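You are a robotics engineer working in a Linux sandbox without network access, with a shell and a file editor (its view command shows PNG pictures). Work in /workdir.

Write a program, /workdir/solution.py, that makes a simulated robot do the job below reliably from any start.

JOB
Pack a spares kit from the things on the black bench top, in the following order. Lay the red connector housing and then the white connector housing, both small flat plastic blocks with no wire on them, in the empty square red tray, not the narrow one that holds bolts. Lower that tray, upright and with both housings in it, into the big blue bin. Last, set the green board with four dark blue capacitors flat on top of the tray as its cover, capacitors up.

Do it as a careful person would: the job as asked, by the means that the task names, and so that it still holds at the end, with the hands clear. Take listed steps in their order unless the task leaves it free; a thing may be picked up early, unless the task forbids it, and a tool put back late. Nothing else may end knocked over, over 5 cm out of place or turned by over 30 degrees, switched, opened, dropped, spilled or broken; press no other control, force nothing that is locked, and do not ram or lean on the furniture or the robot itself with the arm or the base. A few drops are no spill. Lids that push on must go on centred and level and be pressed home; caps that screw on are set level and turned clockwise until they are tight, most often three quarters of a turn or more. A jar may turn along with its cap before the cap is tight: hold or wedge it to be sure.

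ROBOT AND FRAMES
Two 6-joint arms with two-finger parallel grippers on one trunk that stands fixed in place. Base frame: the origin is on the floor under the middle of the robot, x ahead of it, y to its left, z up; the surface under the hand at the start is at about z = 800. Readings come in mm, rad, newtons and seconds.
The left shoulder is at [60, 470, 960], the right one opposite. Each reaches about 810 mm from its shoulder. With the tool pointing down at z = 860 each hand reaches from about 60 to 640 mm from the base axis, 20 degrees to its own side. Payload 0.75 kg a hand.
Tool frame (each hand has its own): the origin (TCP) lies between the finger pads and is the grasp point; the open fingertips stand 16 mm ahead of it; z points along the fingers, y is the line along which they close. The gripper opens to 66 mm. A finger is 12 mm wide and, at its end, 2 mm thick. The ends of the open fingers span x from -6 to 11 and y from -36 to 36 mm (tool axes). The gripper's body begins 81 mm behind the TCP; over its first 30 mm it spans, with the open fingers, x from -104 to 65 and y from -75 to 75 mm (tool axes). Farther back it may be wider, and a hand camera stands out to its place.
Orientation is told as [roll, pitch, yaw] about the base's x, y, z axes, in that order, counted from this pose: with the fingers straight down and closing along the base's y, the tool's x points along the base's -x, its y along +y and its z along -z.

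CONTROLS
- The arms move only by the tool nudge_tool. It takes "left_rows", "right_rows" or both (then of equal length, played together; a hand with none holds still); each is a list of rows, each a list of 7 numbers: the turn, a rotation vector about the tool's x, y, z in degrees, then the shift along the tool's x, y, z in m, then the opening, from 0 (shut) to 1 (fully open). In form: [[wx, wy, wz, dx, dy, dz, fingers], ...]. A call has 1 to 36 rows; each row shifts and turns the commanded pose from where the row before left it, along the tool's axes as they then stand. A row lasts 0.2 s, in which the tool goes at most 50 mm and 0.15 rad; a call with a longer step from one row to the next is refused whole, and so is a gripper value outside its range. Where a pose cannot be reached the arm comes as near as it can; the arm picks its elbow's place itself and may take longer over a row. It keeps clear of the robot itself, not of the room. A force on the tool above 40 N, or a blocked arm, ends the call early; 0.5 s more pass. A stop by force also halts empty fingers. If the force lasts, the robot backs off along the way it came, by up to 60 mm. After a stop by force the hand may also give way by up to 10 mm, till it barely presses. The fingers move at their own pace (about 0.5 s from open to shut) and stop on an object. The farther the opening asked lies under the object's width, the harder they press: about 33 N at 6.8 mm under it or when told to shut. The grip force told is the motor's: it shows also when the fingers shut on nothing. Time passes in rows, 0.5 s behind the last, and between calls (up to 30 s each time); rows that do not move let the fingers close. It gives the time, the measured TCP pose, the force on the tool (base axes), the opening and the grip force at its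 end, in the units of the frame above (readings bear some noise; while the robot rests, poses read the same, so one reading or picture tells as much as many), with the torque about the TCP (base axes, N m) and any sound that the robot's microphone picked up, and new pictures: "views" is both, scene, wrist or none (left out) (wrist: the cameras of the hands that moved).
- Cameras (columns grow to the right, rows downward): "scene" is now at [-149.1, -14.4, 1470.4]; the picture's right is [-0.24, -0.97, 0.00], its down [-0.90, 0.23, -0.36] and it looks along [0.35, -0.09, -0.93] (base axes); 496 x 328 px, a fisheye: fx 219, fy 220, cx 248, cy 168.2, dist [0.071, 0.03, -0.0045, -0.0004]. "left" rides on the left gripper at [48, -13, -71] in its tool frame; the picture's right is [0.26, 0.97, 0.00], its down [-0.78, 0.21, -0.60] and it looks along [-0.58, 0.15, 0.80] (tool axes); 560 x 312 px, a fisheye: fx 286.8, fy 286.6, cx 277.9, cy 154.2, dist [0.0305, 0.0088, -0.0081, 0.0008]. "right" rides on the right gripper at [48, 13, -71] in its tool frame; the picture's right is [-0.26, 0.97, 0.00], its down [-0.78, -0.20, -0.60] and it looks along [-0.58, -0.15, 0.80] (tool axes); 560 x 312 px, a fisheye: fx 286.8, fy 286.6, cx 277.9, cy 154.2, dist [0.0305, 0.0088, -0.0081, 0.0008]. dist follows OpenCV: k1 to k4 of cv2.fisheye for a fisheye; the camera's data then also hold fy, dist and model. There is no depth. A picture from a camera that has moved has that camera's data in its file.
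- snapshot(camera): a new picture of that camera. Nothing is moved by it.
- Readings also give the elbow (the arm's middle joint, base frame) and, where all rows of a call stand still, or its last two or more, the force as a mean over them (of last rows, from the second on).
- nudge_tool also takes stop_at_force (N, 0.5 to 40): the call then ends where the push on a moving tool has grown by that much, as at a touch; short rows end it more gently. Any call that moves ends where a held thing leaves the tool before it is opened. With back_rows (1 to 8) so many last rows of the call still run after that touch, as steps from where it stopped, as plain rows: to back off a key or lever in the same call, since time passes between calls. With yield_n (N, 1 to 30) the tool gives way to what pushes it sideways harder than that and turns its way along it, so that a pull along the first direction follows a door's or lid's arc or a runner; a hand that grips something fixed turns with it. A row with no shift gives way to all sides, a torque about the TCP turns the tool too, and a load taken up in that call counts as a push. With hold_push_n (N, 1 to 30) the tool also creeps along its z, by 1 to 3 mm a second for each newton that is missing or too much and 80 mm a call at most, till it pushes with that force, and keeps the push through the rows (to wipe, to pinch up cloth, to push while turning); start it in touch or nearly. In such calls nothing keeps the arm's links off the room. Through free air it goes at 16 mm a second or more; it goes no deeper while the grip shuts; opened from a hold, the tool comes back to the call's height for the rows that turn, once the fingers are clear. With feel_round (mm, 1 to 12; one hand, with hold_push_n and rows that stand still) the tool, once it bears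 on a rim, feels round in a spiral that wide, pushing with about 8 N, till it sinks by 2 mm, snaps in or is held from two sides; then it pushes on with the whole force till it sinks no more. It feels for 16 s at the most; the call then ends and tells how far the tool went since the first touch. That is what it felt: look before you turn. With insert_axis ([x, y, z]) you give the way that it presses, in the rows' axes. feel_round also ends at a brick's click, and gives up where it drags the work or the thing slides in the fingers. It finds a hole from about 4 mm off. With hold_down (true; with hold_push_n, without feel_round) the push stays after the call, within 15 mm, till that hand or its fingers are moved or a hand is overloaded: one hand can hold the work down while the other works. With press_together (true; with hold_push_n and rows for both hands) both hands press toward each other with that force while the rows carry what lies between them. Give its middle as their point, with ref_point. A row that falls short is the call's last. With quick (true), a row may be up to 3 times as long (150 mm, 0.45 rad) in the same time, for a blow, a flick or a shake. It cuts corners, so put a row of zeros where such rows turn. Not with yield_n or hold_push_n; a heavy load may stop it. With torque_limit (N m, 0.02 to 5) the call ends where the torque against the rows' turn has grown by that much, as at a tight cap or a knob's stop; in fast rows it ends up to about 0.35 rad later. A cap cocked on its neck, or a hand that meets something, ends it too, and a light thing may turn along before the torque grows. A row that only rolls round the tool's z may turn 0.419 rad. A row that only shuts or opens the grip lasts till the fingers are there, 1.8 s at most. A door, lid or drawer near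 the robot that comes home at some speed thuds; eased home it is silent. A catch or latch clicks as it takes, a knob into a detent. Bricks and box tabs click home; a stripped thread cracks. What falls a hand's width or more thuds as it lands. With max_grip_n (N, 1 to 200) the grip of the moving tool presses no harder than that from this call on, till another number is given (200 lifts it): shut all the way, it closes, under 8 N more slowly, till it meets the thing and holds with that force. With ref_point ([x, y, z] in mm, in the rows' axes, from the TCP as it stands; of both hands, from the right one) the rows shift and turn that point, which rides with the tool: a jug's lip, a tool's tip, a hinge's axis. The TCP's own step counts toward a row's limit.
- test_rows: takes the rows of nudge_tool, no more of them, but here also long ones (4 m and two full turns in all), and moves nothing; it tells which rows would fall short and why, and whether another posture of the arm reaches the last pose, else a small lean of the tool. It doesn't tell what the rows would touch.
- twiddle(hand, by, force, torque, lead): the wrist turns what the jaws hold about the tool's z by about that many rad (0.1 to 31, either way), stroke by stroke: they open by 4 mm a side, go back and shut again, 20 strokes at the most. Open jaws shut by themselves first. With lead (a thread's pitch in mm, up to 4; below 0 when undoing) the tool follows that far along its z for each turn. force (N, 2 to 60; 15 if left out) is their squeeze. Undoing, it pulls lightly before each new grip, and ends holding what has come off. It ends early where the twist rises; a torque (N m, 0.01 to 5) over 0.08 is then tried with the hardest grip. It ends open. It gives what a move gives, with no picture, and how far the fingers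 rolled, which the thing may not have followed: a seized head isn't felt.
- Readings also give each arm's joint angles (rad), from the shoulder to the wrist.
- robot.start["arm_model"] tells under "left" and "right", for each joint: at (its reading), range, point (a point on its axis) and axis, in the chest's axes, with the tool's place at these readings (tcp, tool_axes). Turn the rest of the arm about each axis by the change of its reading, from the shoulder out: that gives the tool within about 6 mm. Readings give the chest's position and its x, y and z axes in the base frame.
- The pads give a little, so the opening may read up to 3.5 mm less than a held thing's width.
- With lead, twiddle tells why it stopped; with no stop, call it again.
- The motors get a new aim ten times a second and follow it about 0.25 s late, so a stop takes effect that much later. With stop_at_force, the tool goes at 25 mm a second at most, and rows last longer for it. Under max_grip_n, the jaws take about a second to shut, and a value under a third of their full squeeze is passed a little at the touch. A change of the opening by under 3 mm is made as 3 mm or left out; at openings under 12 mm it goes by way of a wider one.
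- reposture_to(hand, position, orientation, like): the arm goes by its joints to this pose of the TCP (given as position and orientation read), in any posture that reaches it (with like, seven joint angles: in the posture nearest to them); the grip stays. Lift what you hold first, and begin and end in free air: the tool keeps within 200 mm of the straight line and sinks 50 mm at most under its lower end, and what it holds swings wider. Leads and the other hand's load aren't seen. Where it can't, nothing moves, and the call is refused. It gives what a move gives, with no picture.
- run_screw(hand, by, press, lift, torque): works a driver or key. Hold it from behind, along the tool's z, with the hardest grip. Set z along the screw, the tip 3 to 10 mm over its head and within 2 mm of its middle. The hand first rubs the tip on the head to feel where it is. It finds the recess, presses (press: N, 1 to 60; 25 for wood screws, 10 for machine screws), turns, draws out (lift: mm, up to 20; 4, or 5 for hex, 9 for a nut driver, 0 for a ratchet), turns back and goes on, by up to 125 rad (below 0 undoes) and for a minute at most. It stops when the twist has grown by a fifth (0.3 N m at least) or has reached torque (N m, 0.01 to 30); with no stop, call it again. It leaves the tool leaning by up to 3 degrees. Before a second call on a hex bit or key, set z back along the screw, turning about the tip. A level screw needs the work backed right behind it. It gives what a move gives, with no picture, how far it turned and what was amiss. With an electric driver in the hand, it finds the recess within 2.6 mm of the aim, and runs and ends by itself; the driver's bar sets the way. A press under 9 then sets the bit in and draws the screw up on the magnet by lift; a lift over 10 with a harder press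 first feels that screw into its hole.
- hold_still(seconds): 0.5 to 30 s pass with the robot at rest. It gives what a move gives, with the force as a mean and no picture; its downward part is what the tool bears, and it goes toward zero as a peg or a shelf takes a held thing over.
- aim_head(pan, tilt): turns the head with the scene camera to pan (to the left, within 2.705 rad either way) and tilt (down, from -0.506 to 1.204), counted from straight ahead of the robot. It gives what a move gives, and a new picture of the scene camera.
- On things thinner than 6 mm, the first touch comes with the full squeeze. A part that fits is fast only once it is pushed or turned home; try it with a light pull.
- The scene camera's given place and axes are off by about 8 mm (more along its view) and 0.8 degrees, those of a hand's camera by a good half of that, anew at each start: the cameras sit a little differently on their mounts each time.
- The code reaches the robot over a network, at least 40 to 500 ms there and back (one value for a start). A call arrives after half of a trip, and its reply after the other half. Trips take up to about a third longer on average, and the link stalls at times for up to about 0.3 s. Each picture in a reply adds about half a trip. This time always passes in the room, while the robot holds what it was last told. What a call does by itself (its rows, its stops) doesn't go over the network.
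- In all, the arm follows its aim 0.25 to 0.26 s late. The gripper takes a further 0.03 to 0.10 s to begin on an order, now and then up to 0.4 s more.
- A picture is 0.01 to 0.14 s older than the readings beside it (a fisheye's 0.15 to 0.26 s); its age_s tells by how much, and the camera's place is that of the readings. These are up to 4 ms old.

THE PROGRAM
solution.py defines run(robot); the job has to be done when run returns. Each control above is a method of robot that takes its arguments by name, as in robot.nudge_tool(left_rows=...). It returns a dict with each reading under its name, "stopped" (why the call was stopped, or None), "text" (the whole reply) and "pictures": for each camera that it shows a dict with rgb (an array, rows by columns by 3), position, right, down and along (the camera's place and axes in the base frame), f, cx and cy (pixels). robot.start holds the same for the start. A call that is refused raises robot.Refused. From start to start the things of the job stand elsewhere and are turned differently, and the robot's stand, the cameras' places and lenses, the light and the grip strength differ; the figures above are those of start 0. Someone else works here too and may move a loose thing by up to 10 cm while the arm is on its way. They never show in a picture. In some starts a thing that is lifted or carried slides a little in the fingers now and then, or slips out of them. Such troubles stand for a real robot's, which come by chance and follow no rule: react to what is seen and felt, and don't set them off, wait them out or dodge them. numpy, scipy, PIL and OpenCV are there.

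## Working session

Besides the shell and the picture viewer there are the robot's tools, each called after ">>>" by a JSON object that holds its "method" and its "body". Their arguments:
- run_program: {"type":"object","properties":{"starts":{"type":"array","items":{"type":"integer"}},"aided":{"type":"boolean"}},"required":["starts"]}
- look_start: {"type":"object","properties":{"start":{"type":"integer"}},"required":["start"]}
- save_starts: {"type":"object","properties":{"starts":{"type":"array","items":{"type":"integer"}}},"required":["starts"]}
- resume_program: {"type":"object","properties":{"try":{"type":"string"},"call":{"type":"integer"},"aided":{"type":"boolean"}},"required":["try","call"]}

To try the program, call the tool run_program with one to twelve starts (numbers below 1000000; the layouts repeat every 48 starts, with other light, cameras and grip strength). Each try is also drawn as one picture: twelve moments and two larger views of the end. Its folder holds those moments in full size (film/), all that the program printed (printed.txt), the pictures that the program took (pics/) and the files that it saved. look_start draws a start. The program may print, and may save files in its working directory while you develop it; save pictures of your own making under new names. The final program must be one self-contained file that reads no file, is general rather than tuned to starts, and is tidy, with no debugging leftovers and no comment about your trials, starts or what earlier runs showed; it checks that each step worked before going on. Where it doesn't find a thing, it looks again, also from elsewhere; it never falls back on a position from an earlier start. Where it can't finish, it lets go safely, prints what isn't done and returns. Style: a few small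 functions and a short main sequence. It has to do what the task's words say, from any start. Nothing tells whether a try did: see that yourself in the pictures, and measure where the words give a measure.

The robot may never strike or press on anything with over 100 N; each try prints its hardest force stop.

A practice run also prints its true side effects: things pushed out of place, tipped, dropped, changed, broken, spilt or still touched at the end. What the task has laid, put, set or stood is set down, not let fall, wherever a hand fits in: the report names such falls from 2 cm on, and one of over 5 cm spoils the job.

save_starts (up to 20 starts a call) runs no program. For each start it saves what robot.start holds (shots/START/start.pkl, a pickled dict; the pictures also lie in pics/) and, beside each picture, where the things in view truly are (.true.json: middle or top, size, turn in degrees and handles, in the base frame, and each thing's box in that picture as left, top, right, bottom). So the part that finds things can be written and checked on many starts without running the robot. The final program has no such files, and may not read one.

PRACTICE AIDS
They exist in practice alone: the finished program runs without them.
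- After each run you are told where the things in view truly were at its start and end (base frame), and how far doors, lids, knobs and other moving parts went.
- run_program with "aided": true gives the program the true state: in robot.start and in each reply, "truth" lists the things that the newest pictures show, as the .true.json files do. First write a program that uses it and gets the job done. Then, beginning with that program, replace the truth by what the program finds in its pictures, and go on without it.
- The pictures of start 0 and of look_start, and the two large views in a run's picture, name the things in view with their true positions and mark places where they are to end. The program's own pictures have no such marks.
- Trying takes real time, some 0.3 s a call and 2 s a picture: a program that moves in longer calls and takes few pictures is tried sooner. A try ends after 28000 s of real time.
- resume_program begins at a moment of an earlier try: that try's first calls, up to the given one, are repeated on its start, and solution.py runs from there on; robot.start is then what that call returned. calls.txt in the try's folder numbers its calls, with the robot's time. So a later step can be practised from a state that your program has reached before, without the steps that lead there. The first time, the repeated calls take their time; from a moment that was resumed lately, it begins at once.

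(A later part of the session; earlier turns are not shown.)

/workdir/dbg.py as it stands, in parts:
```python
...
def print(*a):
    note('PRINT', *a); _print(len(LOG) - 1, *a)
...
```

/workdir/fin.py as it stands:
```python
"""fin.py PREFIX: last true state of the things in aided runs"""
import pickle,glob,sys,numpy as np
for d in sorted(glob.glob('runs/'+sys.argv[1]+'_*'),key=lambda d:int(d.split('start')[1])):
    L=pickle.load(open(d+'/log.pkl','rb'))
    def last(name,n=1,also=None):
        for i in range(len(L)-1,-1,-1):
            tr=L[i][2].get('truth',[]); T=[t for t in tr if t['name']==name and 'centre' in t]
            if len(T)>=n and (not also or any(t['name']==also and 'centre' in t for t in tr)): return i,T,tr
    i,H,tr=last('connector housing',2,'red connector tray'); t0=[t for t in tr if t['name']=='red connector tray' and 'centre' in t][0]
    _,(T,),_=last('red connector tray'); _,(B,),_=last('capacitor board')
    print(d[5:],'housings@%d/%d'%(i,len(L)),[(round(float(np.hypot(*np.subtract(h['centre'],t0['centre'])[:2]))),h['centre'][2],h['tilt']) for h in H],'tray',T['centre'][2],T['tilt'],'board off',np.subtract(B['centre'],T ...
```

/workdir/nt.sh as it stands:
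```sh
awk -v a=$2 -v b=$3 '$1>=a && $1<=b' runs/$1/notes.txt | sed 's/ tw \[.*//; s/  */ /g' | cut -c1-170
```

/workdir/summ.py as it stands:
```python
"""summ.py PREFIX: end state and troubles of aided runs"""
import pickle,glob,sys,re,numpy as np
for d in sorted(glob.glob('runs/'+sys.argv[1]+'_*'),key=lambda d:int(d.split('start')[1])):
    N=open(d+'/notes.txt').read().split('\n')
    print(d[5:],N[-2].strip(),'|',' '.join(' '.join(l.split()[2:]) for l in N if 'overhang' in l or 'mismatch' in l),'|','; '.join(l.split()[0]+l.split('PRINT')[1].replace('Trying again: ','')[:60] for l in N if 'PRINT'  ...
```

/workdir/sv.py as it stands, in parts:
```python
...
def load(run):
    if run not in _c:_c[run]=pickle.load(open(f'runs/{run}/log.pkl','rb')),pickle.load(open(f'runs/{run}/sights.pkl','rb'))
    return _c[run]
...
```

>>> {"method": "run_program", "body": {"starts": [961,964,967,970,973,976,979,982,985,988], "aided": true}}

```text
start 961: the program ran to its end; ended at 459 s after 228 calls; force stops 0; side effects: none; picture: runs/031_start961/film.png
truly, at the start (base frame, mm): connector housing middle [280.0, -57.0, 804.0], turned 178.0 degrees; red connector tray top [472.0, 87.0, 803.0], turned -74.0 degrees; connector housing middle [275.0, 52.0, 804.0], turned 146.0 degrees; red connector tray middle [472.0, 87.0, 811.0], turned -74.0 degrees; blue rework bin middle [369.0, -328.0, 840.0], turned 84.0 degrees; capacitor board middle [317.0, 246.0, 825.0], turned 22.0 degrees; brass nut middle [540.0, 280.0, 807.0], turned -80.0 degrees
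truly, at the end (base frame, mm): connector housing middle [332.0, -340.0, 812.0], turned 171.0 degrees; red connector tray top [334.0, -319.0, 807.0], turned -98.0 degrees; red connector tray middle [334.0, -319.0, 815.0], turned -98.0 degrees; blue rework bin middle [369.0, -328.0, 840.0], turned 84.0 degrees; capacitor board middle [333.0, -319.0, 851.0], turned 82.0 degrees; first spare panel lamp wire connector middle [260.0, -638.0, 1009.0], turned -117.0 degrees; first spare panel lamp twisted wires middle [257.0, -672.0, 1002.0]; first spare panel arc force wire connector middle [278.0, -685.0, 1054.0], turned -136.0 degrees; first spare panel arc force twisted wires middle [265.0, -699.0, 1018.0]; first spare panel current twisted wires middle [231.0, -716.0, 1015.0]; bare chassis fan rotor middle [434.0, -676.0, 923.0], turned to -0.0 degrees (shut 0.0, open 360.0); front panel middle [230.0, -712.0, 905.0], turned -90.0 degrees; first spare panel meter twisted wires middle [290.0, -760.0, 1044.0]; bare chassis breaker toggle middle [435.0, -651.0, 838.0], turned to -25.0 degrees (shut -25.0, open 25.0); brass nut middle [540.0, 280.0, 807.0], turned -80.0 degrees; hex bolt middle [545.0, 295.0, 808.0], turned -109.0 degrees
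truly, parts that move: bare chassis fan rotor turns from 0 (shut) to 360 (open) degrees: -0 at the start, -0 to -0 on the way, -0 at the end; bare chassis breaker toggle turns from -25 (shut) to 25 (open) degrees: -25 at the start, -25 to -25 on the way, -25 at the end; driver bit slides from 0 (shut) to 3 (open) mm: 0 at the start, 0 to 0 on the way, 0 at the end; left pallet stop turns from 0 (shut) to 175 (open) degrees: -0 at the start, -0 to -0 on the way, -0 at the end; breaker toggle turns from -25 (shut) to 25 (open) degrees: -25 at the start, -25 to -25 on the way, -25 at the end; fan rotor turns from 0 (shut) to 360 (open) degrees: -0 at the start, -0 to -0 on the way, -0 at the end; right pallet stop turns from 0 (shut) to 175 (open) degrees: -0 at the start, -0 to -0 on the way, -0 at the end; driver direction switch turns from 0 (shut) to 90 (open) degrees: 0 at the start, 0 to 0 on the way, 0 at the end

start 964: the program ran to its end; ended at 341 s after 200 calls; force stops 0; side effects: none; picture: runs/031_start964/film.png
truly, at the start (base frame, mm): connector housing middle [305.0, 60.0, 804.0], turned -30.0 degrees; red connector tray top [411.0, -32.0, 803.0], turned -57.0 degrees; connector housing middle [313.0, 109.0, 804.0], turned -58.0 degrees; red connector tray middle [411.0, -32.0, 811.0], turned -57.0 degrees; blue rework bin middle [339.0, -272.0, 840.0], turned 91.0 degrees; capacitor board middle [437.0, 153.0, 825.0], turned -13.0 degrees; brass nut middle [540.0, 280.0, 807.0], turned -80.0 degrees; hex bolt middle [545.0, 295.0, 808.0], turned -109.0 degrees; hex bolt middle [560.0, 275.0, 808.0], turned -74.0 degrees; red bolt tray middle [569.0, 288.0, 811.0], turned -91.0 degrees; driver bit middle [694.0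, -114.0, 818.0], slid to 0.0 (shut 0.0, open 3.0); brass nut middle [569.0, 303.0, 807.0], turned 172.0 degrees; hex bolt middle [580.0, 296.0, 808.0], turned 155.0 degrees; hex bolt middle [595.0, 285.0, 808.0], turned 149.0 degrees
truly, at the end (base frame, mm): red connector tray top [302.0, -274.0, 807.0], turned 90.0 degrees; red connector tray middle [302.0, -274.0, 815.0], turned 90.0 degrees; blue rework bin middle [339.0, -272.0, 840.0], turned 91.0 degrees; capacitor board middle [303.0, -276.0, 851.0], turned -90.0 degrees; first spare panel lamp wire connector middle [260.0, -638.0, 1009.0], turned -117.0 degrees; first spare panel lamp twisted wires middle [257.0, -672.0, 1002.0]; first spare panel arc force wire connector middle [277.0, -685.0, 1054.0], turned -136.0 degrees; first spare panel arc force twisted wires middle [265.0, -700.0, 1018.0]; first spare panel current twisted wires middle [231.0, -716.0, 1015.0]; bare chassis fan rotor middle [434.0, -676.0, 923.0], turned to -0.0 degrees (shut 0.0, open 360.0); front panel middle [230.0, -712.0, 905.0], turned -90.0 degrees; first spare panel meter twisted wires middle [290.0, -760.0, 1044.0]; red bolt tray middle [569.0, 288.0, 811.0], turned -91.0 degrees; bare chassis middle [428.0, -810.0, 910.0], turned -90.0 degrees; spare black air screwdriver middle [634.0, 426.0, 821.0], turned 0.0 degrees
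truly, parts that move: driver bit slides from 0 (shut) to 3 (open) mm: 0 at the start, 0 to 0 on the way, 0 at the end; bare chassis fan rotor turns from 0 (shut) to 360 (open) degrees: -0 at the start, -0 to -0 on the way, -0 at the end; bare chassis breaker toggle turns from -25 (shut) to 25 (open) degrees: -25 at the start, -25 to -25 on the way, -25 at the end; driver direction switch turns from 0 (shut) to 90 (open) degrees: 0 at the start, 0 to 0 on the way, 0 at the end; right pallet stop turns from 0 (shut) to 175 (open) degrees: -0 at the start, -0 to -0 on the way, -0 at the end; left pallet stop turns from 0 (shut) to 175 (open) degrees: -0 at the start, -0 to -0 on the way, -0 at the end
127 Trying again: the board is not where it was.

start 967: the program ran to its end; ended at 256 s after 168 calls; force stops 0; side effects: none; picture: runs/031_start967/film.png
truly, at the start (base frame, mm): connector housing middle [370.0, -101.0, 804.0], turned 66.0 degrees; red connector tray top [478.0, -81.0, 803.0], turned 169.0 degrees; connector housing middle [311.0, -71.0, 804.0], turned 6.0 degrees; red connector tray middle [478.0, -81.0, 811.0], turned 169.0 degrees; blue rework bin middle [377.0, -357.0, 840.0], turned -66.0 degrees; capacitor board middle [432.0, 81.0, 825.0], turned 6.0 degrees; first spare panel lamp wire connector middle [310.0, -688.0, 1009.0], turned -117.0 degrees; brass nut middle [590.0, 230.0, 807.0], turned -80.0 degrees; first spare panel lamp twisted wires middle [307.0, -722.0, 1002.0]
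truly, at the end (base frame, mm): red connector tray middle [343.0, -371.0, 815.0], turned 22.0 degrees; blue rework bin middle [377.0, -357.0, 840.0], turned -66.0 degrees; capacitor board middle [344.0, -371.0, 851.0], turned 24.0 degrees; first spare panel arc force wire connector middle [327.0, -735.0, 1054.0], turned -136.0 degrees; first spare panel arc force twisted wires middle [315.0, -750.0, 1018.0]; first spare panel current twisted wires middle [281.0, -766.0, 1015.0]; front panel middle [280.0, -762.0, 905.0], turned -90.0 degrees; bare chassis fan rotor middle [484.0, -726.0, 923.0], turned to -0.0 degrees (shut 0.0, open 360.0); bare chassis breaker toggle middle [485.0, -701.0, 838.0], turned to -25.0 degrees (shut -25.0, open 25.0); first spare panel meter twisted wires middle [340.0, -810.0, 1044.0]; hand brush middle [310.0, 820.0, 839.0], turned -86.0 degrees
truly, parts that move: bare chassis fan rotor turns from 0 (shut) to 360 (open) degrees: -0 at the start, -0 to -0 on the way, -0 at the end; bare chassis breaker toggle turns from -25 (shut) to 25 (open) degrees: -25 at the start, -25 to -25 on the way, -25 at the end; driver bit slides from 0 (shut) to 3 (open) mm: 0 at the start, 0 to 0 on the way, 0 at the end; current knob turns from -135 (shut) to 135 (open) degrees: 0 at the start, 0 to 0 on the way, 0 at the end; right pallet stop turns from 0 (shut) to 175 (open) degrees: -0 at the start, -0 to -0 on the way, -0 at the end; coupler sleeve slides from 0 (shut) to 4 (open) mm: -0 at the start, -0 to -0 on the way, -0 at the end

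start 970: the program ran to its end; ended at 514 s after 326 calls; force stops 0; side effects: none; picture: runs/031_start970/film.png
truly, at the start (base frame, mm): connector housing middle [304.0, 68.0, 804.0], turned -152.0 degrees; red connector tray top [435.0, 41.0, 803.0], turned 68.0 degrees; connector housing middle [219.0, -98.0, 804.0], turned -18.0 degrees; red connector tray middle [435.0, 41.0, 811.0], turned 68.0 degrees; blue rework bin middle [472.0, -327.0, 840.0], turned -150.0 degrees; capacitor board middle [362.0, 358.0, 825.0], turned 72.0 degrees; brass nut middle [540.0, 280.0, 807.0], turned -80.0 degrees; driver bit middle [694.0, -114.0, 818.0], slid to 0.0 (shut 0.0, open 3.0); current knob middle [787.0, -196.0, 960.0], turned to 0.0 degrees (shut -135.0, open 135.0); hex bolt middle [545.0, 295.0, 808.0], turned -109.0 degrees; hex bolt middle [560.0, 275.0, 808.0], turned -74.0 degrees; right pallet stop middle [708.0, -317.0, 800.0], turned to -0.0 degrees (shut 0.0, open 175.0); red bolt tray middle [569.0, 288.0, 811.0], turned -91.0 degrees; air screwdriver middle [740.0, -231.0, 819.0], turned 23.0 degrees; current wire connector middle [819.0, -214.0, 1022.0], turned -105.0 degrees; brass nut middle [569.0, 303.0, 807.0], turned 172.0 degrees
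truly, at the end (base frame, mm): red connector tray middle [446.0, -290.0, 815.0], turned 122.0 degrees; blue rework bin middle [472.0, -327.0, 840.0], turned -150.0 degrees; capacitor board middle [445.0, -289.0, 851.0], turned 123.0 degrees; first spare panel lamp wire connector middle [260.0, -638.0, 1009.0], turned -117.0 degrees; first spare panel lamp twisted wires middle [257.0, -672.0, 1002.0]; first spare panel arc force wire connector middle [277.0, -685.0, 1054.0], turned -136.0 degrees; first spare panel arc force twisted wires middle [265.0, -700.0, 1018.0]; first spare panel current twisted wires middle [231.0, -716.0, 1015.0]; bare chassis fan rotor middle [434.0, -676.0, 923.0], turned to -0.0 degrees (shut 0.0, open 360.0); front panel middle [230.0, -712.0, 905.0], turned -90.0 degrees; first spare panel meter twisted wires middle [290.0, -760.0, 1044.0]; brass nut middle [540.0, 280.0, 807.0], turned -80.0 degrees; hex bolt middle [545.0, 295.0, 808.0], turned -109.0 degrees; brass nut middle [569.0, 303.0, 807.0], turned 172.0 degrees; hex bolt middle [560.0, 275.0, 808.0], turned -74.0 degrees; red bolt tray middle [569.0, 288.0, 811.0], turned -91.0 degrees
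truly, parts that move: driver bit slides from 0 (shut) to 3 (open) mm: 0 at the start, 0 to 0 on the way, 0 at the end; current knob turns from -135 (shut) to 135 (open) degrees: 0 at the start, 0 to 0 on the way, 0 at the end; right pallet stop turns from 0 (shut) to 175 (open) degrees: -0 at the start, -0 to -0 on the way, -0 at the end; bare chassis fan rotor turns from 0 (shut) to 360 (open) degrees: -0 at the start, -0 to -0 on the way, -0 at the end; bare chassis breaker toggle turns from -25 (shut) to 25 (open) degrees: -25 at the start, -25 to -25 on the way, -25 at the end; left pallet stop turns from 0 (shut) to 175 (open) degrees: -0 at the start, -0 to -0 on the way, -0 at the end; driver direction switch turns from 0 (shut) to 90 (open) degrees: 0 at the start, 0 to 0 on the way, 0 at the end; coupler sleeve slides from 0 (shut) to 4 (open) mm: -0 at the start, -0 to -0 on the way, -0 at the end
137 Trying again: the left arm stopped short: stopped in row 6 (left hand): the held thing left the tool; the commanded pose is now the measured one.
159 Trying again: the board is not where it was.
221 Trying again: the right arm stopped short: stopped in row 7 (right hand): the held thing left the tool; the commanded pose is now the measured one.
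252 Trying again: the right arm stopped short: stopped in row 9 (right hand): the held thing left the tool; the commanded pose is now the measured one.
281 Trying again: the right arm stopped short: stopped in row 7 (right hand): the held thing left the tool; the commanded pose is now the measured one.

start 973: the program ran to its end; ended at 318 s after 183 calls; force stops 0; side effects: none; picture: runs/031_start973/film.png
truly, at the start (base frame, mm): connector housing middle [347.0, -106.0, 804.0], turned -105.0 degrees; red connector tray top [445.0, -30.0, 803.0], turned -90.0 degrees; connector housing middle [432.0, -127.0, 804.0], turned -13.0 degrees; red connector tray middle [445.0, -30.0, 811.0], turned -90.0 degrees; blue rework bin middle [355.0, -306.0, 840.0], turned 174.0 degrees; capacitor board middle [465.0, 121.0, 825.0], turned -18.0 degrees; brass nut middle [540.0, 230.0, 807.0], turned -80.0 degrees; hex bolt middle [545.0, 245.0, 808.0], turned -109.0 degrees; hex bolt middle [560.0, 225.0, 808.0], turned -74.0 degrees; sleeved lead connector middle [612.0, 90.0, 803.0], turned 162.0 degrees; red bolt tray middle [569.0, 238.0, 811.0], turned -91.0 degrees; spade terminal middle [608.0, 162.0, 803.0], turned 134.0 degrees; brass nut middle [569.0, 253.0, 807.0], turned 172.0 degrees; hex bolt middle [580.0, 246.0, 808.0], turned 155.0 degrees; hex bolt middle [595.0, 235.0, 808.0], turned 149.0 degrees
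truly, at the end (base frame, mm): red connector tray middle [353.0, -342.0, 815.0], turned 176.0 degrees; blue rework bin middle [355.0, -306.0, 840.0], turned 174.0 degrees; capacitor board middle [354.0, -342.0, 851.0], turned -2.0 degrees; first spare panel lamp wire connector middle [260.0, -688.0, 1009.0], turned -117.0 degrees; first spare panel lamp twisted wires middle [257.0, -722.0, 1002.0]; first spare panel arc force wire connector middle [278.0, -735.0, 1054.0], turned -136.0 degrees; first spare panel arc force twisted wires middle [265.0, -749.0, 1018.0]; first spare panel current twisted wires middle [231.0, -766.0, 1015.0]; bare chassis fan rotor middle [434.0, -726.0, 923.0], turned to -0.0 degrees (shut 0.0, open 360.0); front panel middle [230.0, -762.0, 905.0], turned -90.0 degrees; first spare panel meter twisted wires middle [290.0, -810.0, 1044.0]; hex bolt middle [545.0, 245.0, 808.0], turned -109.0 degrees; brass nut middle [569.0, 253.0, 807.0], turned 172.0 degrees; hand brush middle [260.0, 820.0, 839.0], turned -86.0 degrees; hex bolt middle [560.0, 225.0, 808.0], turned -74.0 degrees; red bolt tray middle [569.0, 238.0, 811.0], turned -91.0 degrees
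truly, parts that move: bare chassis fan rotor turns from 0 (shut) to 360 (open) degrees: -0 at the start, -0 to -0 on the way, -0 at the end; left pallet stop turns from 0 (shut) to 175 (open) degrees: -0 at the start, -0 to -0 on the way, -0 at the end; bare chassis breaker toggle turns from -25 (shut) to 25 (open) degrees: -25 at the start, -25 to -25 on the way, -25 at the end; driver bit slides from 0 (shut) to 3 (open) mm: 0 at the start, 0 to 0 on the way, 0 at the end; right pallet stop turns from 0 (shut) to 175 (open) degrees: -0 at the start, -0 to -0 on the way, -0 at the end; current knob turns from -135 (shut) to 135 (open) degrees: 0 at the start, 0 to 0 on the way, 0 at the end; coupler sleeve slides from 0 (shut) to 4 (open) mm: -0 at the start, -0 to -0 on the way, -0 at the end; breaker toggle turns from -25 (shut) to 25 (open) degrees: -25 at the start, -25 to -25 on the way, -25 at the end

start 976: the program ran to its end; ended at 294 s after 185 calls; force stops 0; side effects: none; picture: runs/031_start976/film.png
truly, at the start (base frame, mm): connector housing middle [413.0, 171.0, 804.0], turned -40.0 degrees; red connector tray top [411.0, -29.0, 803.0], turned 15.0 degrees; connector housing middle [212.0, 65.0, 804.0], turned -110.0 degrees; red connector tray middle [411.0, -29.0, 811.0], turned 15.0 degrees; blue rework bin middle [412.0, -369.0, 840.0], turned 8.0 degrees; capacitor board middle [245.0, 204.0, 825.0], turned -1.0 degrees; first spare panel lamp wire connector middle [260.0, -638.0, 1009.0], turned -117.0 degrees; first spare panel lamp twisted wires middle [257.0, -672.0, 1002.0]; bare chassis fan rotor middle [434.0, -676.0, 923.0], turned to -0.0 degrees (shut 0.0, open 360.0); first spare panel arc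 force twisted wires middle [265.0, -699.0, 1018.0]; bare chassis breaker toggle middle [435.0, -651.0, 838.0], turned to -25.0 degrees (shut -25.0, open 25.0); bare chassis middle [428.0, -810.0, 910.0], turned -90.0 degrees; front panel middle [230.0, -712.0, 905.0], turned -90.0 degrees; red air valve middle [586.0, -800.0, 987.0], turned to -0.0 degrees (shut 0.0, open 90.0); brass nut middle [540.0, 280.0, 807.0], turned -80.0 degrees; hex bolt middle [545.0, 295.0, 808.0], turned -109.0 degrees
truly, at the end (base frame, mm): red connector tray top [415.0, -409.0, 807.0], turned -83.0 degrees; red connector tray middle [415.0, -409.0, 815.0], turned -83.0 degrees; blue rework bin middle [412.0, -369.0, 840.0], turned 8.0 degrees; capacitor board middle [416.0, -409.0, 851.0], turned -83.0 degrees; first spare panel lamp wire connector middle [260.0, -638.0, 1009.0], turned -117.0 degrees; first spare panel lamp twisted wires middle [257.0, -672.0, 1002.0]; first spare panel arc force wire connector middle [278.0, -685.0, 1054.0], turned -136.0 degrees; first spare panel arc force twisted wires middle [265.0, -699.0, 1018.0]; first spare panel current twisted wires middle [231.0, -716.0, 1015.0]; bare chassis fan rotor middle [434.0, -676.0, 923.0], turned to -0.0 degrees (shut 0.0, open 360.0); front panel middle [230.0, -712.0, 905.0], turned -90.0 degrees; first spare panel meter twisted wires middle [290.0, -760.0, 1044.0]; hex bolt middle [545.0, 295.0, 808.0], turned -109.0 degrees; brass nut middle [569.0, 303.0, 807.0], turned 172.0 degrees; hex bolt middle [560.0, 275.0, 808.0], turned -74.0 degrees; red bolt tray middle [569.0, 288.0, 811.0], turned -91.0 degrees
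truly, parts that move: bare chassis fan rotor turns from 0 (shut) to 360 (open) degrees: -0 at the start, -0 to -0 on the way, -0 at the end; bare chassis breaker toggle turns from -25 (shut) to 25 (open) degrees: -25 at the start, -25 to -25 on the way, -25 at the end; red air valve turns from 0 (shut) to 90 (open) degrees: -0 at the start, -0 to -0 on the way, -0 at the end; driver bit slides from 0 (shut) to 3 (open) mm: 0 at the start, 0 to 0 on the way, 0 at the end; left pallet stop turns from 0 (shut) to 175 (open) degrees: -0 at the start, -0 to -0 on the way, -0 at the end; right pallet stop turns from 0 (shut) to 175 (open) degrees: -0 at the start, -0 to -0 on the way, -0 at the end; driver direction switch turns from 0 (shut) to 90 (open) degrees: 0 at the start, 0 to 0 on the way, 0 at the end; coupler sleeve slides from 0 (shut) to 4 (open) mm: -0 at the start, -0 to -0 on the way, -0 at the end

start 979: the program ran to its end; ended at 426 s after 228 calls; force stops 0; side effects: none; picture: runs/031_start979/film.png
truly, at the start (base frame, mm): connector housing middle [249.0, 114.0, 804.0], turned -156.0 degrees; red connector tray top [406.0, 27.0, 803.0], turned 19.0 degrees; connector housing middle [272.0, -45.0, 804.0], turned 109.0 degrees; red connector tray middle [406.0, 27.0, 811.0], turned 19.0 degrees; blue rework bin middle [348.0, -243.0, 840.0], turned 138.0 degrees; capacitor board middle [351.0, 293.0, 825.0], turned 152.0 degrees; brass nut middle [540.0, 280.0, 807.0], turned -80.0 degrees; hex bolt middle [545.0, 295.0, 808.0], turned -109.0 degrees; hex bolt middle [560.0, 275.0, 808.0], turned -74.0 degrees
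truly, at the end (base frame, mm): red connector tray top [322.0, -267.0, 807.0], turned 136.0 degrees; connector housing middle [327.0, -291.0, 812.0], turned -30.0 degrees; red connector tray middle [322.0, -267.0, 815.0], turned 136.0 degrees; blue rework bin middle [348.0, -243.0, 840.0], turned 138.0 degrees; capacitor board middle [321.0, -264.0, 851.0], turned 137.0 degrees; first spare panel lamp wire connector middle [260.0, -638.0, 1009.0], turned -117.0 degrees; first spare panel lamp twisted wires middle [257.0, -672.0, 1002.0]; first spare panel arc force wire connector middle [277.0, -685.0, 1054.0], turned -136.0 degrees; first spare panel arc force twisted wires middle [265.0, -700.0, 1018.0]; first spare panel current twisted wires middle [231.0, -716.0, 1015.0]; bare chassis fan rotor middle [434.0, -676.0, 923.0], turned to -0.0 degrees (shut 0.0, open 360.0); front panel middle [230.0, -712.0, 905.0], turned -90.0 degrees; first spare panel meter twisted wires middle [290.0, -760.0, 1044.0]; bare chassis breaker toggle middle [435.0, -651.0, 838.0], turned to -25.0 degrees (shut -25.0, open 25.0); brass nut middle [540.0, 280.0, 807.0], turned -80.0 degrees; hex bolt middle [545.0, 295.0, 808.0], turned -109.0 degrees
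truly, parts that move: bare chassis fan rotor turns from 0 (shut) to 360 (open) degrees: -0 at the start, -0 to -0 on the way, -0 at the end; driver bit slides from 0 (shut) to 3 (open) mm: 0 at the start, 0 to 0 on the way, 0 at the end; bare chassis breaker toggle turns from -25 (shut) to 25 (open) degrees: -25 at the start, -25 to -25 on the way, -25 at the end; right pallet stop turns from 0 (shut) to 175 (open) degrees: -0 at the start, -0 to -0 on the way, -0 at the end; driver direction switch turns from 0 (shut) to 90 (open) degrees: 0 at the start, 0 to 0 on the way, 0 at the end; coupler sleeve slides from 0 (shut) to 4 (open) mm: -0 at the start, -0 to -0 on the way, -0 at the end
109 Trying again: the right arm stopped short: stopped in row 7 (right hand): the held thing left the tool; the commanded pose is now the measured one.

start 982: the program ran to its end; ended at 424 s after 207 calls; force stops 0; side effects: none; picture: runs/031_start982/film.png
truly, at the start (base frame, mm): connector housing middle [333.0, 128.0, 804.0], turned 142.0 degrees; red connector tray top [429.0, 86.0, 803.0], turned -92.0 degrees; connector housing middle [332.0, -2.0, 804.0], turned 134.0 degrees; red connector tray middle [429.0, 86.0, 811.0], turned -92.0 degrees; blue rework bin middle [347.0, -348.0, 840.0], turned 135.0 degrees; capacitor board middle [394.0, 282.0, 825.0], turned -164.0 degrees; brass nut middle [540.0, 280.0, 807.0], turned -80.0 degrees; hex bolt middle [545.0, 295.0, 808.0], turned -109.0 degrees; hex bolt middle [560.0, 275.0, 808.0], turned -74.0 degrees; red bolt tray middle [569.0, 288.0, 811.0], turned -91.0 degrees; brass nut middle [569.0, 303.0, 807.0], turned 172.0 degrees; hex bolt middle [580.0, 296.0, 808.0],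 turned 155.0 degrees; hex bolt middle [595.0, 285.0, 808.0], turned 149.0 degrees; driver bit middle [694.0, -114.0, 818.0], slid to 0.0 (shut 0.0, open 3.0)
truly, at the end (base frame, mm): red connector tray top [317.0, -375.0, 807.0], turned 49.0 degrees; red connector tray middle [317.0, -375.0, 815.0], turned 49.0 degrees; blue rework bin middle [347.0, -348.0, 840.0], turned 135.0 degrees; capacitor board middle [317.0, -372.0, 851.0], turned 50.0 degrees; first spare panel current twisted wires middle [231.0, -716.0, 1015.0]; bare chassis fan rotor middle [434.0, -676.0, 923.0], turned to -0.0 degrees (shut 0.0, open 360.0); front panel middle [230.0, -712.0, 905.0], turned -90.0 degrees; bare chassis breaker toggle middle [435.0, -651.0, 838.0], turned to -25.0 degrees (shut -25.0, open 25.0); first spare panel meter twisted wires middle [290.0, -760.0, 1044.0]; brass nut middle [540.0, 280.0, 807.0], turned -80.0 degrees; hex bolt middle [545.0, 295.0, 808.0], turned -109.0 degrees; bare chassis middle [428.0, -810.0, 910.0], turned -90.0 degrees; brass nut middle [569.0, 303.0, 807.0], turned 172.0 degrees; hex bolt middle [560.0, 275.0, 808.0], turned -74.0 degrees; red bolt tray middle [569.0, 288.0, 811.0], turned -91.0 degrees; hex bolt middle [580.0, 296.0, 808.0], turned 155.0 degrees
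truly, parts that move: driver bit slides from 0 (shut) to 3 (open) mm: 0 at the start, 0 to 0 on the way, 0 at the end; bare chassis fan rotor turns from 0 (shut) to 360 (open) degrees: -0 at the start, -0 to -0 on the way, -0 at the end; bare chassis breaker toggle turns from -25 (shut) to 25 (open) degrees: -25 at the start, -25 to -25 on the way, -25 at the end; left pallet stop turns from 0 (shut) to 175 (open) degrees: -0 at the start, -0 to -0 on the way, -0 at the end; right pallet stop turns from 0 (shut) to 175 (open) degrees: -0 at the start, -0 to -0 on the way, -0 at the end; driver direction switch turns from 0 (shut) to 90 (open) degrees: 0 at the start, 0 to 0 on the way, 0 at the end; coupler sleeve slides from 0 (shut) to 4 (open) mm: -0 at the start, -0 to -0 on the way, -0 at the end
165 Trying again: the board is not where it was.

start 985: the program ran to its end; ended at 343 s after 217 calls; force stops 0; side effects: none; picture: runs/031_start985/film.png
truly, at the start (base frame, mm): connector housing middle [434.0, 128.0, 804.0], turned 0.0 degrees; red connector tray top [467.0, -55.0, 803.0], turned -88.0 degrees; connector housing middle [290.0, -67.0, 804.0], turned -84.0 degrees; red connector tray middle [467.0, -55.0, 811.0], turned -88.0 degrees; blue rework bin middle [370.0, -341.0, 840.0], turned 96.0 degrees; capacitor board middle [316.0, 197.0, 825.0], turned 50.0 degrees; brass nut middle [590.0, 230.0, 807.0], turned -80.0 degrees; hex bolt middle [595.0, 245.0, 808.0], turned -109.0 degrees; hex bolt middle [610.0, 225.0, 808.0], turned -74.0 degrees
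truly, at the end (base frame, mm): red connector tray top [328.0, -343.0, 807.0], turned 95.0 degrees; red connector tray middle [328.0, -343.0, 815.0], turned 95.0 degrees; blue rework bin middle [370.0, -341.0, 840.0], turned 96.0 degrees; capacitor board middle [329.0, -343.0, 851.0], turned 95.0 degrees; first spare panel current twisted wires middle [281.0, -766.0, 1015.0]; front panel middle [280.0, -762.0, 905.0], turned -90.0 degrees; bare chassis fan rotor middle [484.0, -726.0, 923.0], turned to -0.0 degrees (shut 0.0, open 360.0); hand brush middle [310.0, 820.0, 839.0], turned -86.0 degrees; bare chassis breaker toggle middle [485.0, -701.0, 838.0], turned to -25.0 degrees (shut -25.0, open 25.0); brass nut middle [590.0, 230.0, 807.0], turned -80.0 degrees; hex bolt middle [595.0, 245.0, 808.0], turned -109.0 degrees; first spare panel meter twisted wires middle [340.0, -810.0, 1044.0]
truly, parts that move: bare chassis fan rotor turns from 0 (shut) to 360 (open) degrees: -0 at the start, -0 to -0 on the way, -0 at the end; bare chassis breaker toggle turns from -25 (shut) to 25 (open) degrees: -25 at the start, -25 to -25 on the way, -25 at the end; driver bit slides from 0 (shut) to 3 (open) mm: 0 at the start, 0 to 0 on the way, 0 at the end; left pallet stop turns from 0 (shut) to 175 (open) degrees: -0 at the start, -0 to -0 on the way, -0 at the end; fan rotor turns from 0 (shut) to 360 (open) degrees: -0 at the start, -0 to -0 on the way, -0 at the end; driver direction switch turns from 0 (shut) to 90 (open) degrees: 0 at the start, 0 to 0 on the way, 0 at the end; right pallet stop turns from 0 (shut) to 175 (open) degrees: -0 at the start, -0 to -0 on the way, -0 at the end
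173 Trying again: the right arm stopped short: stopped in row 6 (right hand): the held thing left the tool; the commanded pose is now the measured one.

start 988: the program ran to its end; ended at 269 s after 189 calls; force stops 0; side effects: none; picture: runs/031_start988/film.png
truly, at the start (base frame, mm): connector housing middle [261.0, -42.0, 804.0], turned -172.0 degrees; red connector tray top [355.0, -78.0, 803.0], turned 79.0 degrees; connector housing middle [211.0, -110.0, 804.0], turned 118.0 degrees; red connector tray middle [355.0, -78.0, 811.0], turned 79.0 degrees; blue rework bin middle [353.0, -375.0, 840.0], turned -117.0 degrees; capacitor board middle [436.0, 83.0, 825.0], turned 59.0 degrees; first spare panel lamp wire connector middle [260.0, -688.0, 1009.0], turned -117.0 degrees; first spare panel arc force wire connector middle [278.0, -735.0, 1054.0], turned -136.0 degrees; brass nut middle [540.0, 230.0, 807.0], turned -80.0 degrees; first spare panel lamp twisted wires middle [257.0, -722.0, 1002.0]; hex bolt middle [545.0, 245.0, 808.0], turned -109.0 degrees; hex bolt middle [560.0, 225.0, 808.0], turned -74.0 degrees; spade terminal middle [608.0, 162.0, 803.0], turned 134.0 degrees; red bolt tray middle [569.0, 238.0, 811.0], turned -91.0 degrees; first spare panel arc force twisted wires middle [265.0, -749.0, 1018.0]; hex bolt middle [580.0, 246.0, 808.0], turned 155.0 degrees
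truly, at the end (base frame, mm): connector housing middle [375.0, -397.0, 812.0], turned -114.0 degrees; red connector tray middle [383.0, -384.0, 815.0], turned 65.0 degrees; blue rework bin middle [353.0, -375.0, 840.0], turned -117.0 degrees; capacitor board middle [381.0, -384.0, 851.0], turned 65.0 degrees; first spare panel lamp wire connector middle [260.0, -688.0, 1009.0], turned -117.0 degrees; first spare panel lamp twisted wires middle [257.0, -722.0, 1002.0]; first spare panel arc force twisted wires middle [265.0, -749.0, 1018.0]; first spare panel current twisted wires middle [231.0, -766.0, 1015.0]; bare chassis fan rotor middle [434.0, -726.0, 923.0], turned to -0.0 degrees (shut 0.0, open 360.0); front panel middle [230.0, -762.0, 905.0], turned -90.0 degrees; bare chassis breaker toggle middle [435.0, -701.0, 838.0], turned to -25.0 degrees (shut -25.0, open 25.0); hex bolt middle [545.0, 245.0, 808.0], turned -109.0 degrees; brass nut middle [540.0, 230.0, 807.0], turned -80.0 degrees; first spare panel meter twisted wires middle [290.0, -810.0, 1044.0]; brass nut middle [569.0, 253.0, 807.0], turned 172.0 degrees; hex bolt middle [560.0, 225.0, 808.0], turned -74.0 degrees
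truly, parts that move: bare chassis fan rotor turns from 0 (shut) to 360 (open) degrees: -0 at the start, -0 to -0 on the way, -0 at the end; bare chassis breaker toggle turns from -25 (shut) to 25 (open) degrees: -25 at the start, -25 to -25 on the way, -25 at the end; driver bit slides from 0 (shut) to 3 (open) mm: 0 at the start, 0 to 0 on the way, 0 at the end; right pallet stop turns from 0 (shut) to 175 (open) degrees: -0 at the start, -0 to -0 on the way, -0 at the end
```

```bash
cd /workdir && python3 fin.py 031; python3 summ.py 031 | cut -c1-260; sh nt.sh 031_start970 125 300 | cut -c1-170 | grep -v "^... sight . \(bin\|red\|white\)" | head -90
```

```text
031_start961 housings@202/229 [(21, 812.0, 0), (17, 812.0, 0)] tray 815.0 0 board off [-1.  0. 36.] 0 0
031_start964 housings@178/201 [(19, 812.0, 0), (17, 812.0, 0)] tray 815.0 0 board off [ 1. -2. 36.] 0 0
031_start967 housings@146/169 [(21, 812.0, 0), (21, 812.0, 0)] tray 815.0 0 board off [ 1.  0. 36.] 0 2
031_start970 housings@299/327 [(20, 812.0, 0), (11, 812.0, 0)] tray 815.0 0 board off [-1.  1. 36.] 0 1
031_start973 housings@168/184 [(13, 812.0, 0), (19, 812.0, 0)] tray 815.0 0 board off [ 1.  0. 36.] 0 2
031_start976 housings@163/186 [(14, 812.0, 0), (16, 812.0, 0)] tray 815.0 0 board off [ 1.  0. 36.] 0 0
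031_start979 housings@203/229 [(21, 812.0, 180), (26, 812.0, 180)] tray 815.0 0 board off [-1.  3. 36.] 0 1
031_start982 housings@182/208 [(37, 812.0, 0), (15, 812.0, 0)] tray 815.0 0 board off [ 0.  3. 36.] 0 1
031_start985 housings@194/218 [(23, 812.0, 0), (21, 812.0, 0)] tray 815.0 0 board off [ 1.  0. 36.] 0 0
031_start988 housings@189/190 [(15, 812.0, 0), (17, 812.0, 0)] tray 815.0 0 board off [-2.  0. 36.] 0 0
031_start961 228 END t 459.1 cpu 31 | 0.05 0.02 0.06 0.02 [0. 0.] |  | NONE [] 
031_start964 200 END t 340.7 cpu 23 | 0.03 0.02 0.06 0.02 [ 0. -0.1] | 127 the board is not where it was. | NONE [126] 
031_start967 168 END t 255.4 cpu 19 | 0.04 0.03 0.01 0.01 [0. 0.1] |  | NONE [] 
031_start970 326 END t 514.2 cpu 35 | 0.04 0.04 0.02 0.02 [0. 0.] | 137 the left arm stopped short: stopped in row 6 (left hand): t; 159 the board is not where it was.; 221 the right arm stopped short: stopped in row 7 (right hand):; 252 the right arm stopped 
031_start973 183 END t 317.5 cpu 47 | 0.03 0.02 0.04 0.02 [ 0. -0.1] |  | NONE [] 
031_start976 185 END t 293.8 cpu 21 | 0.09 0.15 0.02 0.03 [ 0. -0.1] |  | NONE [] 
031_start979 228 END t 425.9 cpu 23 | 0.03 0.02 0.09 0.02 [0. 0.1] | 109 the right arm stopped short: stopped in row 7 (right hand): | NONE [] 
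031_start982 207 END t 423.6 cpu 22 | 0.02 0.04 0.03 0.04 [ 0. -0.1] | 165 the board is not where it was. | NONE [] 
031_start985 217 END t 343.1 cpu 27 | 0.03 0.03 0.06 0.03 [0. 0.] | 173 the right arm stopped short: stopped in row 6 (right hand): | NONE [] 
031_start988 189 END t 268.5 cpu 19 | 0.01 0.03 0.02 0.04 [ 0. -0.1] |  | NONE [] 
126 sight l board r130 first 0.96/0.83 best 0.96/0.83 at [366. 361.5 800. ] yaw 73.3 tilt 0.0 moved 0.5 err [4. 3.5] 1.3
126 PICK left board grasp [9] lean 0 open 66.0 t 195.4
129 sight l board r0 first 0.98/0.64 best 0.98/0.64 at [365. 358.9 799.7] yaw 72.9 tilt 0.4 moved 2.7 err [3. 0.9] 0.9
133 lower l from [ 0.7 2.8 42. ] to [-0.4 -0.2 1.4] lead [ 1. -0.6 0.8] calls 4 stretch 328
134 grip 0 gap 58.0 force 32.8
136 carry underside [50, 62] lead [0. 0. 0.] gap 0.0
137 grip 66.0 gap 65.8 force 0.1
137 PRINT Trying again: the left arm stopped short: stopped in row 6 (left hand): the held thing left the tool; the commanded pose is now the measured one.
145 sight l board r130 first 0.15/0.83 best 0.96/0.95 at [350.9 316.8 800. ] yaw 79.6 tilt 0.0 moved 86.4 err [1.9 3.8] 1.6
147 sight l board r130 first 0.95/0.83 best 0.95/0.83 at [353.2 316. 800. ] yaw 79.6 tilt 0.0 moved 2.5 err [4.2 3. ] 1.6
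150 sight r tray r130 first 1.00/1.00 best 1.00/1.00 at [ 446.1 -287.3 804. ] yaw 123.0 tilt 0.0 moved 0.7 err [0.1 2.7] 1.0
155 sight l board r130 first 0.97/0.83 best 0.97/0.83 at [353.2 316.3 800. ] yaw 79.5 tilt 0.0 moved 0.3 err [4.2 3.3] 1.5
155 PICK left board grasp [6] lean 0 open 66.0 t 236.6
158 sight l board r0 first 0.05/0.57 best 0.20/0.38 NONE
159 grip 66.0 gap 65.8 force 0.0
159 PRINT Trying again: the board is not where it was.
166 sight l board r130 first 0.19/0.84 best 0.97/0.60 at [294.6 336.1 800. ] yaw 77.7 tilt 0.0 moved 61.9 err [3.6 1.1] 1.7
168 sight l board r130 first 0.96/0.83 best 0.96/0.83 at [296.1 338.1 800. ] yaw 77.7 tilt 0.0 moved 2.5 err [5.1 3.1] 1.7
170 sight r tray r130 first 1.00/1.00 best 1.00/1.00 at [ 446.4 -286.9 804. ] yaw 122.8 tilt 0.0 moved 0.6 err [0.4 3.1] 0.8
175 sight l board r130 first 0.96/0.83 best 0.96/0.83 at [295.5 338.2 800. ] yaw 77.8 tilt 0.0 moved 0.6 err [4.5 3.2] 1.8
175 PICK left board grasp [6] lean 0 open 66.0 t 270.2
178 sight l board r0 first 0.90/0.58 best 0.90/0.58 at [291.6 334.6 800.1] yaw 77.3 tilt 0.4 moved 5.3 err [ 0.6 -0.4] 1.3
183 lower l from [ 3.8 3.2 43.5] to [0.1 0.3 0.1] lead [ 0.5 1.3 -1.2] calls 5 stretch 280
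184 grip 0 gap 59.4 force 33.2
186 carry underside [54, 56] lead [ 1.1 -3.8 9.9] gap 59.4
194 lower l from [-0.6 2.5 24.1] to [ 1.4 -2.3 0.8] lead [-0.3 -2.5 -1.7] calls 7 stretch 532
195 grip 66.0 gap 66.0 force 0.1
201 sight r board r130 first 0.98/0.86 best 0.98/0.86 at [295.2 -23.1 800. ] yaw 0.8 tilt 0.0 moved 3.2 err [-0.8 0.9] 0.8
203 sight r tray r130 first 1.00/1.00 best 1.00/1.00 at [ 446.7 -287.4 804. ] yaw 122.9 tilt 0.0 moved 1.0 err [0.7 2.6] 0.9
207 sight r board r130 first 0.98/0.89 best 0.98/0.89 at [295.2 -23.1 800. ] yaw 0.9 tilt 0.0 moved 0.1 err [-0.8 0.9] 0.9
210 sight r tray r0 first 1.00/0.45 best 1.00/0.45 at [ 445.2 -288.5 804.6] yaw 122.7 tilt 0.4 moved 1.8 err [-0.8 1.5] 0.7
210 PICK right board grasp [6] lean 0 open 66.0 t 326.9
214 sight r board r0 first 1.00/0.49 best 1.00/0.49 at [294.3 -26. 800.8] yaw 0.3 tilt 0.6 moved 3.0 err [-1.7 -2. ] 0.3
218 lower r from [ 0.2 1.8 35.7] to [ 0.6 -1.1 -0.5] lead [0.6 1.1 4.9] calls 4 stretch 509
219 grip 0 gap 59.7 force 33.1
220 carry underside [95] lead [0. 0. 0.] gap 0.0
221 grip 66.0 gap 65.9 force 0.0
221 PRINT Trying again: the right arm stopped short: stopped in row 7 (right hand): the held thing left the tool; the commanded pose is now the measured one.
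227 sight r board r130 first 0.98/0.84 best 0.98/0.84 at [288.3 -23.5 800. ] yaw 0.6 tilt 0.0 moved 6.3 err [-1.7 0.5] 1.6
229 sight r tray r130 first 1.00/1.00 best 1.00/1.00 at [ 446.7 -287.7 804. ] yaw 123.0 tilt 0.0 moved 0.8 err [0.7 2.3] 1.0
233 sight r board r130 first 0.98/0.89 best 0.98/0.89 at [288.3 -23.5 800. ] yaw 0.6 tilt 0.0 moved 0.1 err [-1.7 0.5] 1.6
236 sight r tray r0 first 1.00/0.71 best 1.00/0.71 at [ 446.5 -293.1 804.8] yaw 122.6 tilt 0.3 moved 5.4 err [ 0.5 -3.1] 0.6
236 PICK right board grasp [0] lean 0 open 66.0 t 372.7
240 sight r board r0 first 0.89/0.74 best 0.89/0.74 at [292.1 -27.1 799.8] yaw 0.1 tilt 0.1 moved 5.2 err [ 2.1 -3.1] 1.1
244 sight r board r0 first 0.89/0.74 best 0.89/0.74 at [292. -27. 799.9] yaw 0.0 tilt 0.1 moved 0.2 err [ 2. -3.] 1.0
248 lower r from [-1. -2.3 38.1] to [ 0.2 -0.5 -0.5] lead [-0. 1. 2.9] calls 4 stretch 510
249 grip 0 gap 59.5 force 32.6
251 carry underside [62, 88] lead [0. 0. 0.] gap 0.0
252 grip 66.0 gap 66.0 force 0.1
252 PRINT Trying again: the right arm stopped short: stopped in row 9 (right hand): the held thing left the tool; the commanded pose is now the measured one.
258 sight r board r130 first 0.10/0.84 best 1.00/0.48 at [ 341.2 -139.5 800. ] yaw -37.8 tilt 0.0 moved 71.6 err [-2.8 2.5] 1.2
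260 sight r board r130 first 0.98/0.84 best 0.98/0.84 at [ 341.9 -140.5 800. ] yaw -37.7 tilt 0.0 moved 1.2 err [-2.1 1.5] 1.3
262 sight r tray r130 first 1.00/1.00 best 1.00/1.00 at [ 446.5 -287.1 804. ] yaw 122.9 tilt 0.0 moved 1.7 err [0.5 2.9] 0.9
266 sight r board r130 first 0.98/0.84 best 0.98/0.84 at [ 341.8 -140. 800. ] yaw -37.8 tilt 0.0 moved 0.5 err [-2.2 2. ] 1.2
269 sight r tray r0 first 1.00/0.47 best 1.00/0.47 at [ 445.9 -292.3 805.5] yaw 122.5 tilt 0.0 moved 5.2 err [-0.1 -2.3] 0.5
269 PICK right board grasp [6] lean 0 open 66.0 t 420.3
274 sight r board r0 first 0.96/0.48 best 0.96/0.48 at [ 341.2 -142.3 801. ] yaw -38.3 tilt 0.4 moved 2.4 err [-2.8 -0.3] 0.7
278 lower r from [-0.1 1.4 39.7] to [ 0.9 -0.8 0.7] lead [-0.2 1.6 1.4] calls 4 stretch 450
279 grip 0 gap 59.5 force 33.3
280 carry underside [102] lead [0. 0. 0.] gap 0.0
281 grip 66.0 gap 65.7 force 0.0
281 PRINT Trying again: the right arm stopped short: stopped in row 7 (right hand): the held thing left the tool; the commanded pose is now the measured one.
287 sight r board r130 first 0.46/0.87 best 0.99/0.78 at [ 327.4 -126.1 800. ] yaw -33.6 tilt 0.0 moved 22.0 err [-1.6 1.9] 0.4
289 sight r tray r130 first 1.00/1.00 best 1.00/1.00 at [ 446.6 -287.5 804. ] yaw 122.9 tilt 0.0 moved 0.5 err [0.6 2.5] 0.9
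293 sight r board r130 first 0.98/0.85 best 0.98/0.85 at [ 327.8 -126.1 800. ] yaw -33.5 tilt 0.0 moved 0.4 err [-1.2 1.9] 0.5
296 sight r tray r0 first 1.00/0.68 best 1.00/0.68 at [ 444.6 -288.3 805.4] yaw 122.5 tilt 0.3 moved 2.1 err [-1.4 1.7] 0.5
296 PICK right board grasp [0] lean 0 open 66.0 t 466.9
300 sight r board r0 first 0.87/0.74 best 0.87/0.74 at [ 330.6 -131.8 800.2] yaw -34.2 tilt 0.2 moved 6.4 err [ 1.6 -3.8] -0.2
```

```bash
cd /workdir && sh nt.sh 031_start979 95 210 | cut -c1-150 | grep -v "sight" | head -50; python3 - <<'EOF'
import pickle
L=pickle.load(open('runs/031_start979/log.pkl','rb'))
last=None
for i,(n,k,r) in enumerate(L):
    H=[(t['centre'],t['tilt']) for t in r.get('truth',[]) if t['name']=='connector housing' and 'centre' in t]
    if H and H!=last and i>90: print(i,H); last=H
EOF
```

```text
 99 lower r from [ 6.3 -1.8 35. ] to [-0.3 0.7 0.1] lead [-0.8 1.1 3.4] calls 4 stretch 514
100 grip 13.0 gap 12.9 force 0.0
106 lower r from [-2.1 -0.3 4. ] to [-1.5 0.8 1.9] lead [1. 0.7 4.1] calls 6 stretch 515
107 grip 0 gap 2.5 force 8.0
108 carry underside [91] lead [0. 0. 0.] gap 0.0
109 grip 24 gap 24.1 force 0.0
109 PRINT Trying again: the right arm stopped short: stopped in row 7 (right hand): the held thing left the tool; the commanded pose is now the measur
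122 PICK right tray grasp [1] lean 24 open 26 t 227.3
134 lower r from [ 0.5 -1.7 33.6] to [-0.1 1.4 -0.8] lead [0.5 3.5 4.6] calls 4 stretch 558
135 grip 13.0 gap 12.9 force 0.0
136 lower r from [-1.6 -0.9 2. ] to [-2.1 -1. 0.5] lead [3.8 4.6 6. ] calls 1 stretch 560
137 grip 0 gap 2.5 force 7.9
139 carry underside [86, 105] lead [ 1. -1.6 19.1] gap 2.5
140 mismatch 0.09
141 carry underside [106] lead [ 0.8 1.6 17.6] gap 2.5
148 lower r from [-0.1 -1.6 28.5] to [-0.8 -0.5 1.6] lead [-0. 2.4 4. ] calls 6 stretch 463
149 grip 24 gap 22.7 force 0.1
159 PICK left board grasp [3] lean 0 open 66.0 t 294.6
170 lower l from [ 0.3 -2.2 40. ] to [-0.2 0.6 0.8] lead [0.4 2.1 1.4] calls 4 stretch 375
171 grip 0 gap 57.7 force 32.6
173 carry underside [45, 56] lead [ 0. -2.1 10.2] gap 57.7
180 lower l from [ 0.8 -0.4 23.5] to [ 0.2 -0.4 3.3] lead [-0.9 0.5 4. ] calls 6 stretch 520
181 grip 66.0 gap 66.1 force 0.0
200 PICK right board grasp [0] lean 0 open 66.0 t 379.4
209 lower r from [ 5.1 -2.3 42.6] to [-1. 0.4 -1.3] lead [0.4 1.7 3.1] calls 5 stretch 555
210 grip 0 gap 59.9 force 33.1
91 [([423.0, 26.0, 808.0], 0), ([392.0, 39.0, 808.0], 0)]
107 [([420.0, 25.0, 809.0], 1), ([390.0, 38.0, 809.0], 1)]
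108 [([466.0, 60.0, 808.0], 180), ([427.0, 49.0, 808.0], 180)]
137 [([466.0, 61.0, 808.0], 180), ([427.0, 50.0, 808.0], 180)]
138 [([459.0, 55.0, 895.0], 177), ([420.0, 44.0, 897.0], 177)]
139 [([370.0, -331.0, 914.0], 177), ([397.0, -361.0, 915.0], 177)]
141 [([302.0, -264.0, 917.0], 177), ([329.0, -294.0, 917.0], 177)]
142 [([303.0, -263.0, 839.0], 178), ([330.0, -293.0, 840.0], 178)]
143 [([303.0, -262.0, 828.0], 178), ([330.0, -292.0, 829.0], 178)]
144 [([304.0, -261.0, 818.0], 178), ([330.0, -291.0, 820.0], 178)]
145 [([302.0, -261.0, 813.0], 179), ([329.0, -292.0, 814.0], 179)]
146 [([302.0, -261.0, 814.0], 179), ([328.0, -292.0, 814.0], 179)]
148 [([302.0, -261.0, 813.0], 179), ([328.0, -292.0, 813.0], 179)]
149 [([302.0, -261.0, 812.0], 180), ([328.0, -292.0, 812.0], 180)]
204 [([328.0, -292.0, 812.0], 180)]
218 [([327.0, -291.0, 817.0], 176)]
219 [([328.0, -291.0, 815.0], 177)]
220 [([327.0, -291.0, 815.0], 178)]
221 [([327.0, -291.0, 812.0], 180)]
```

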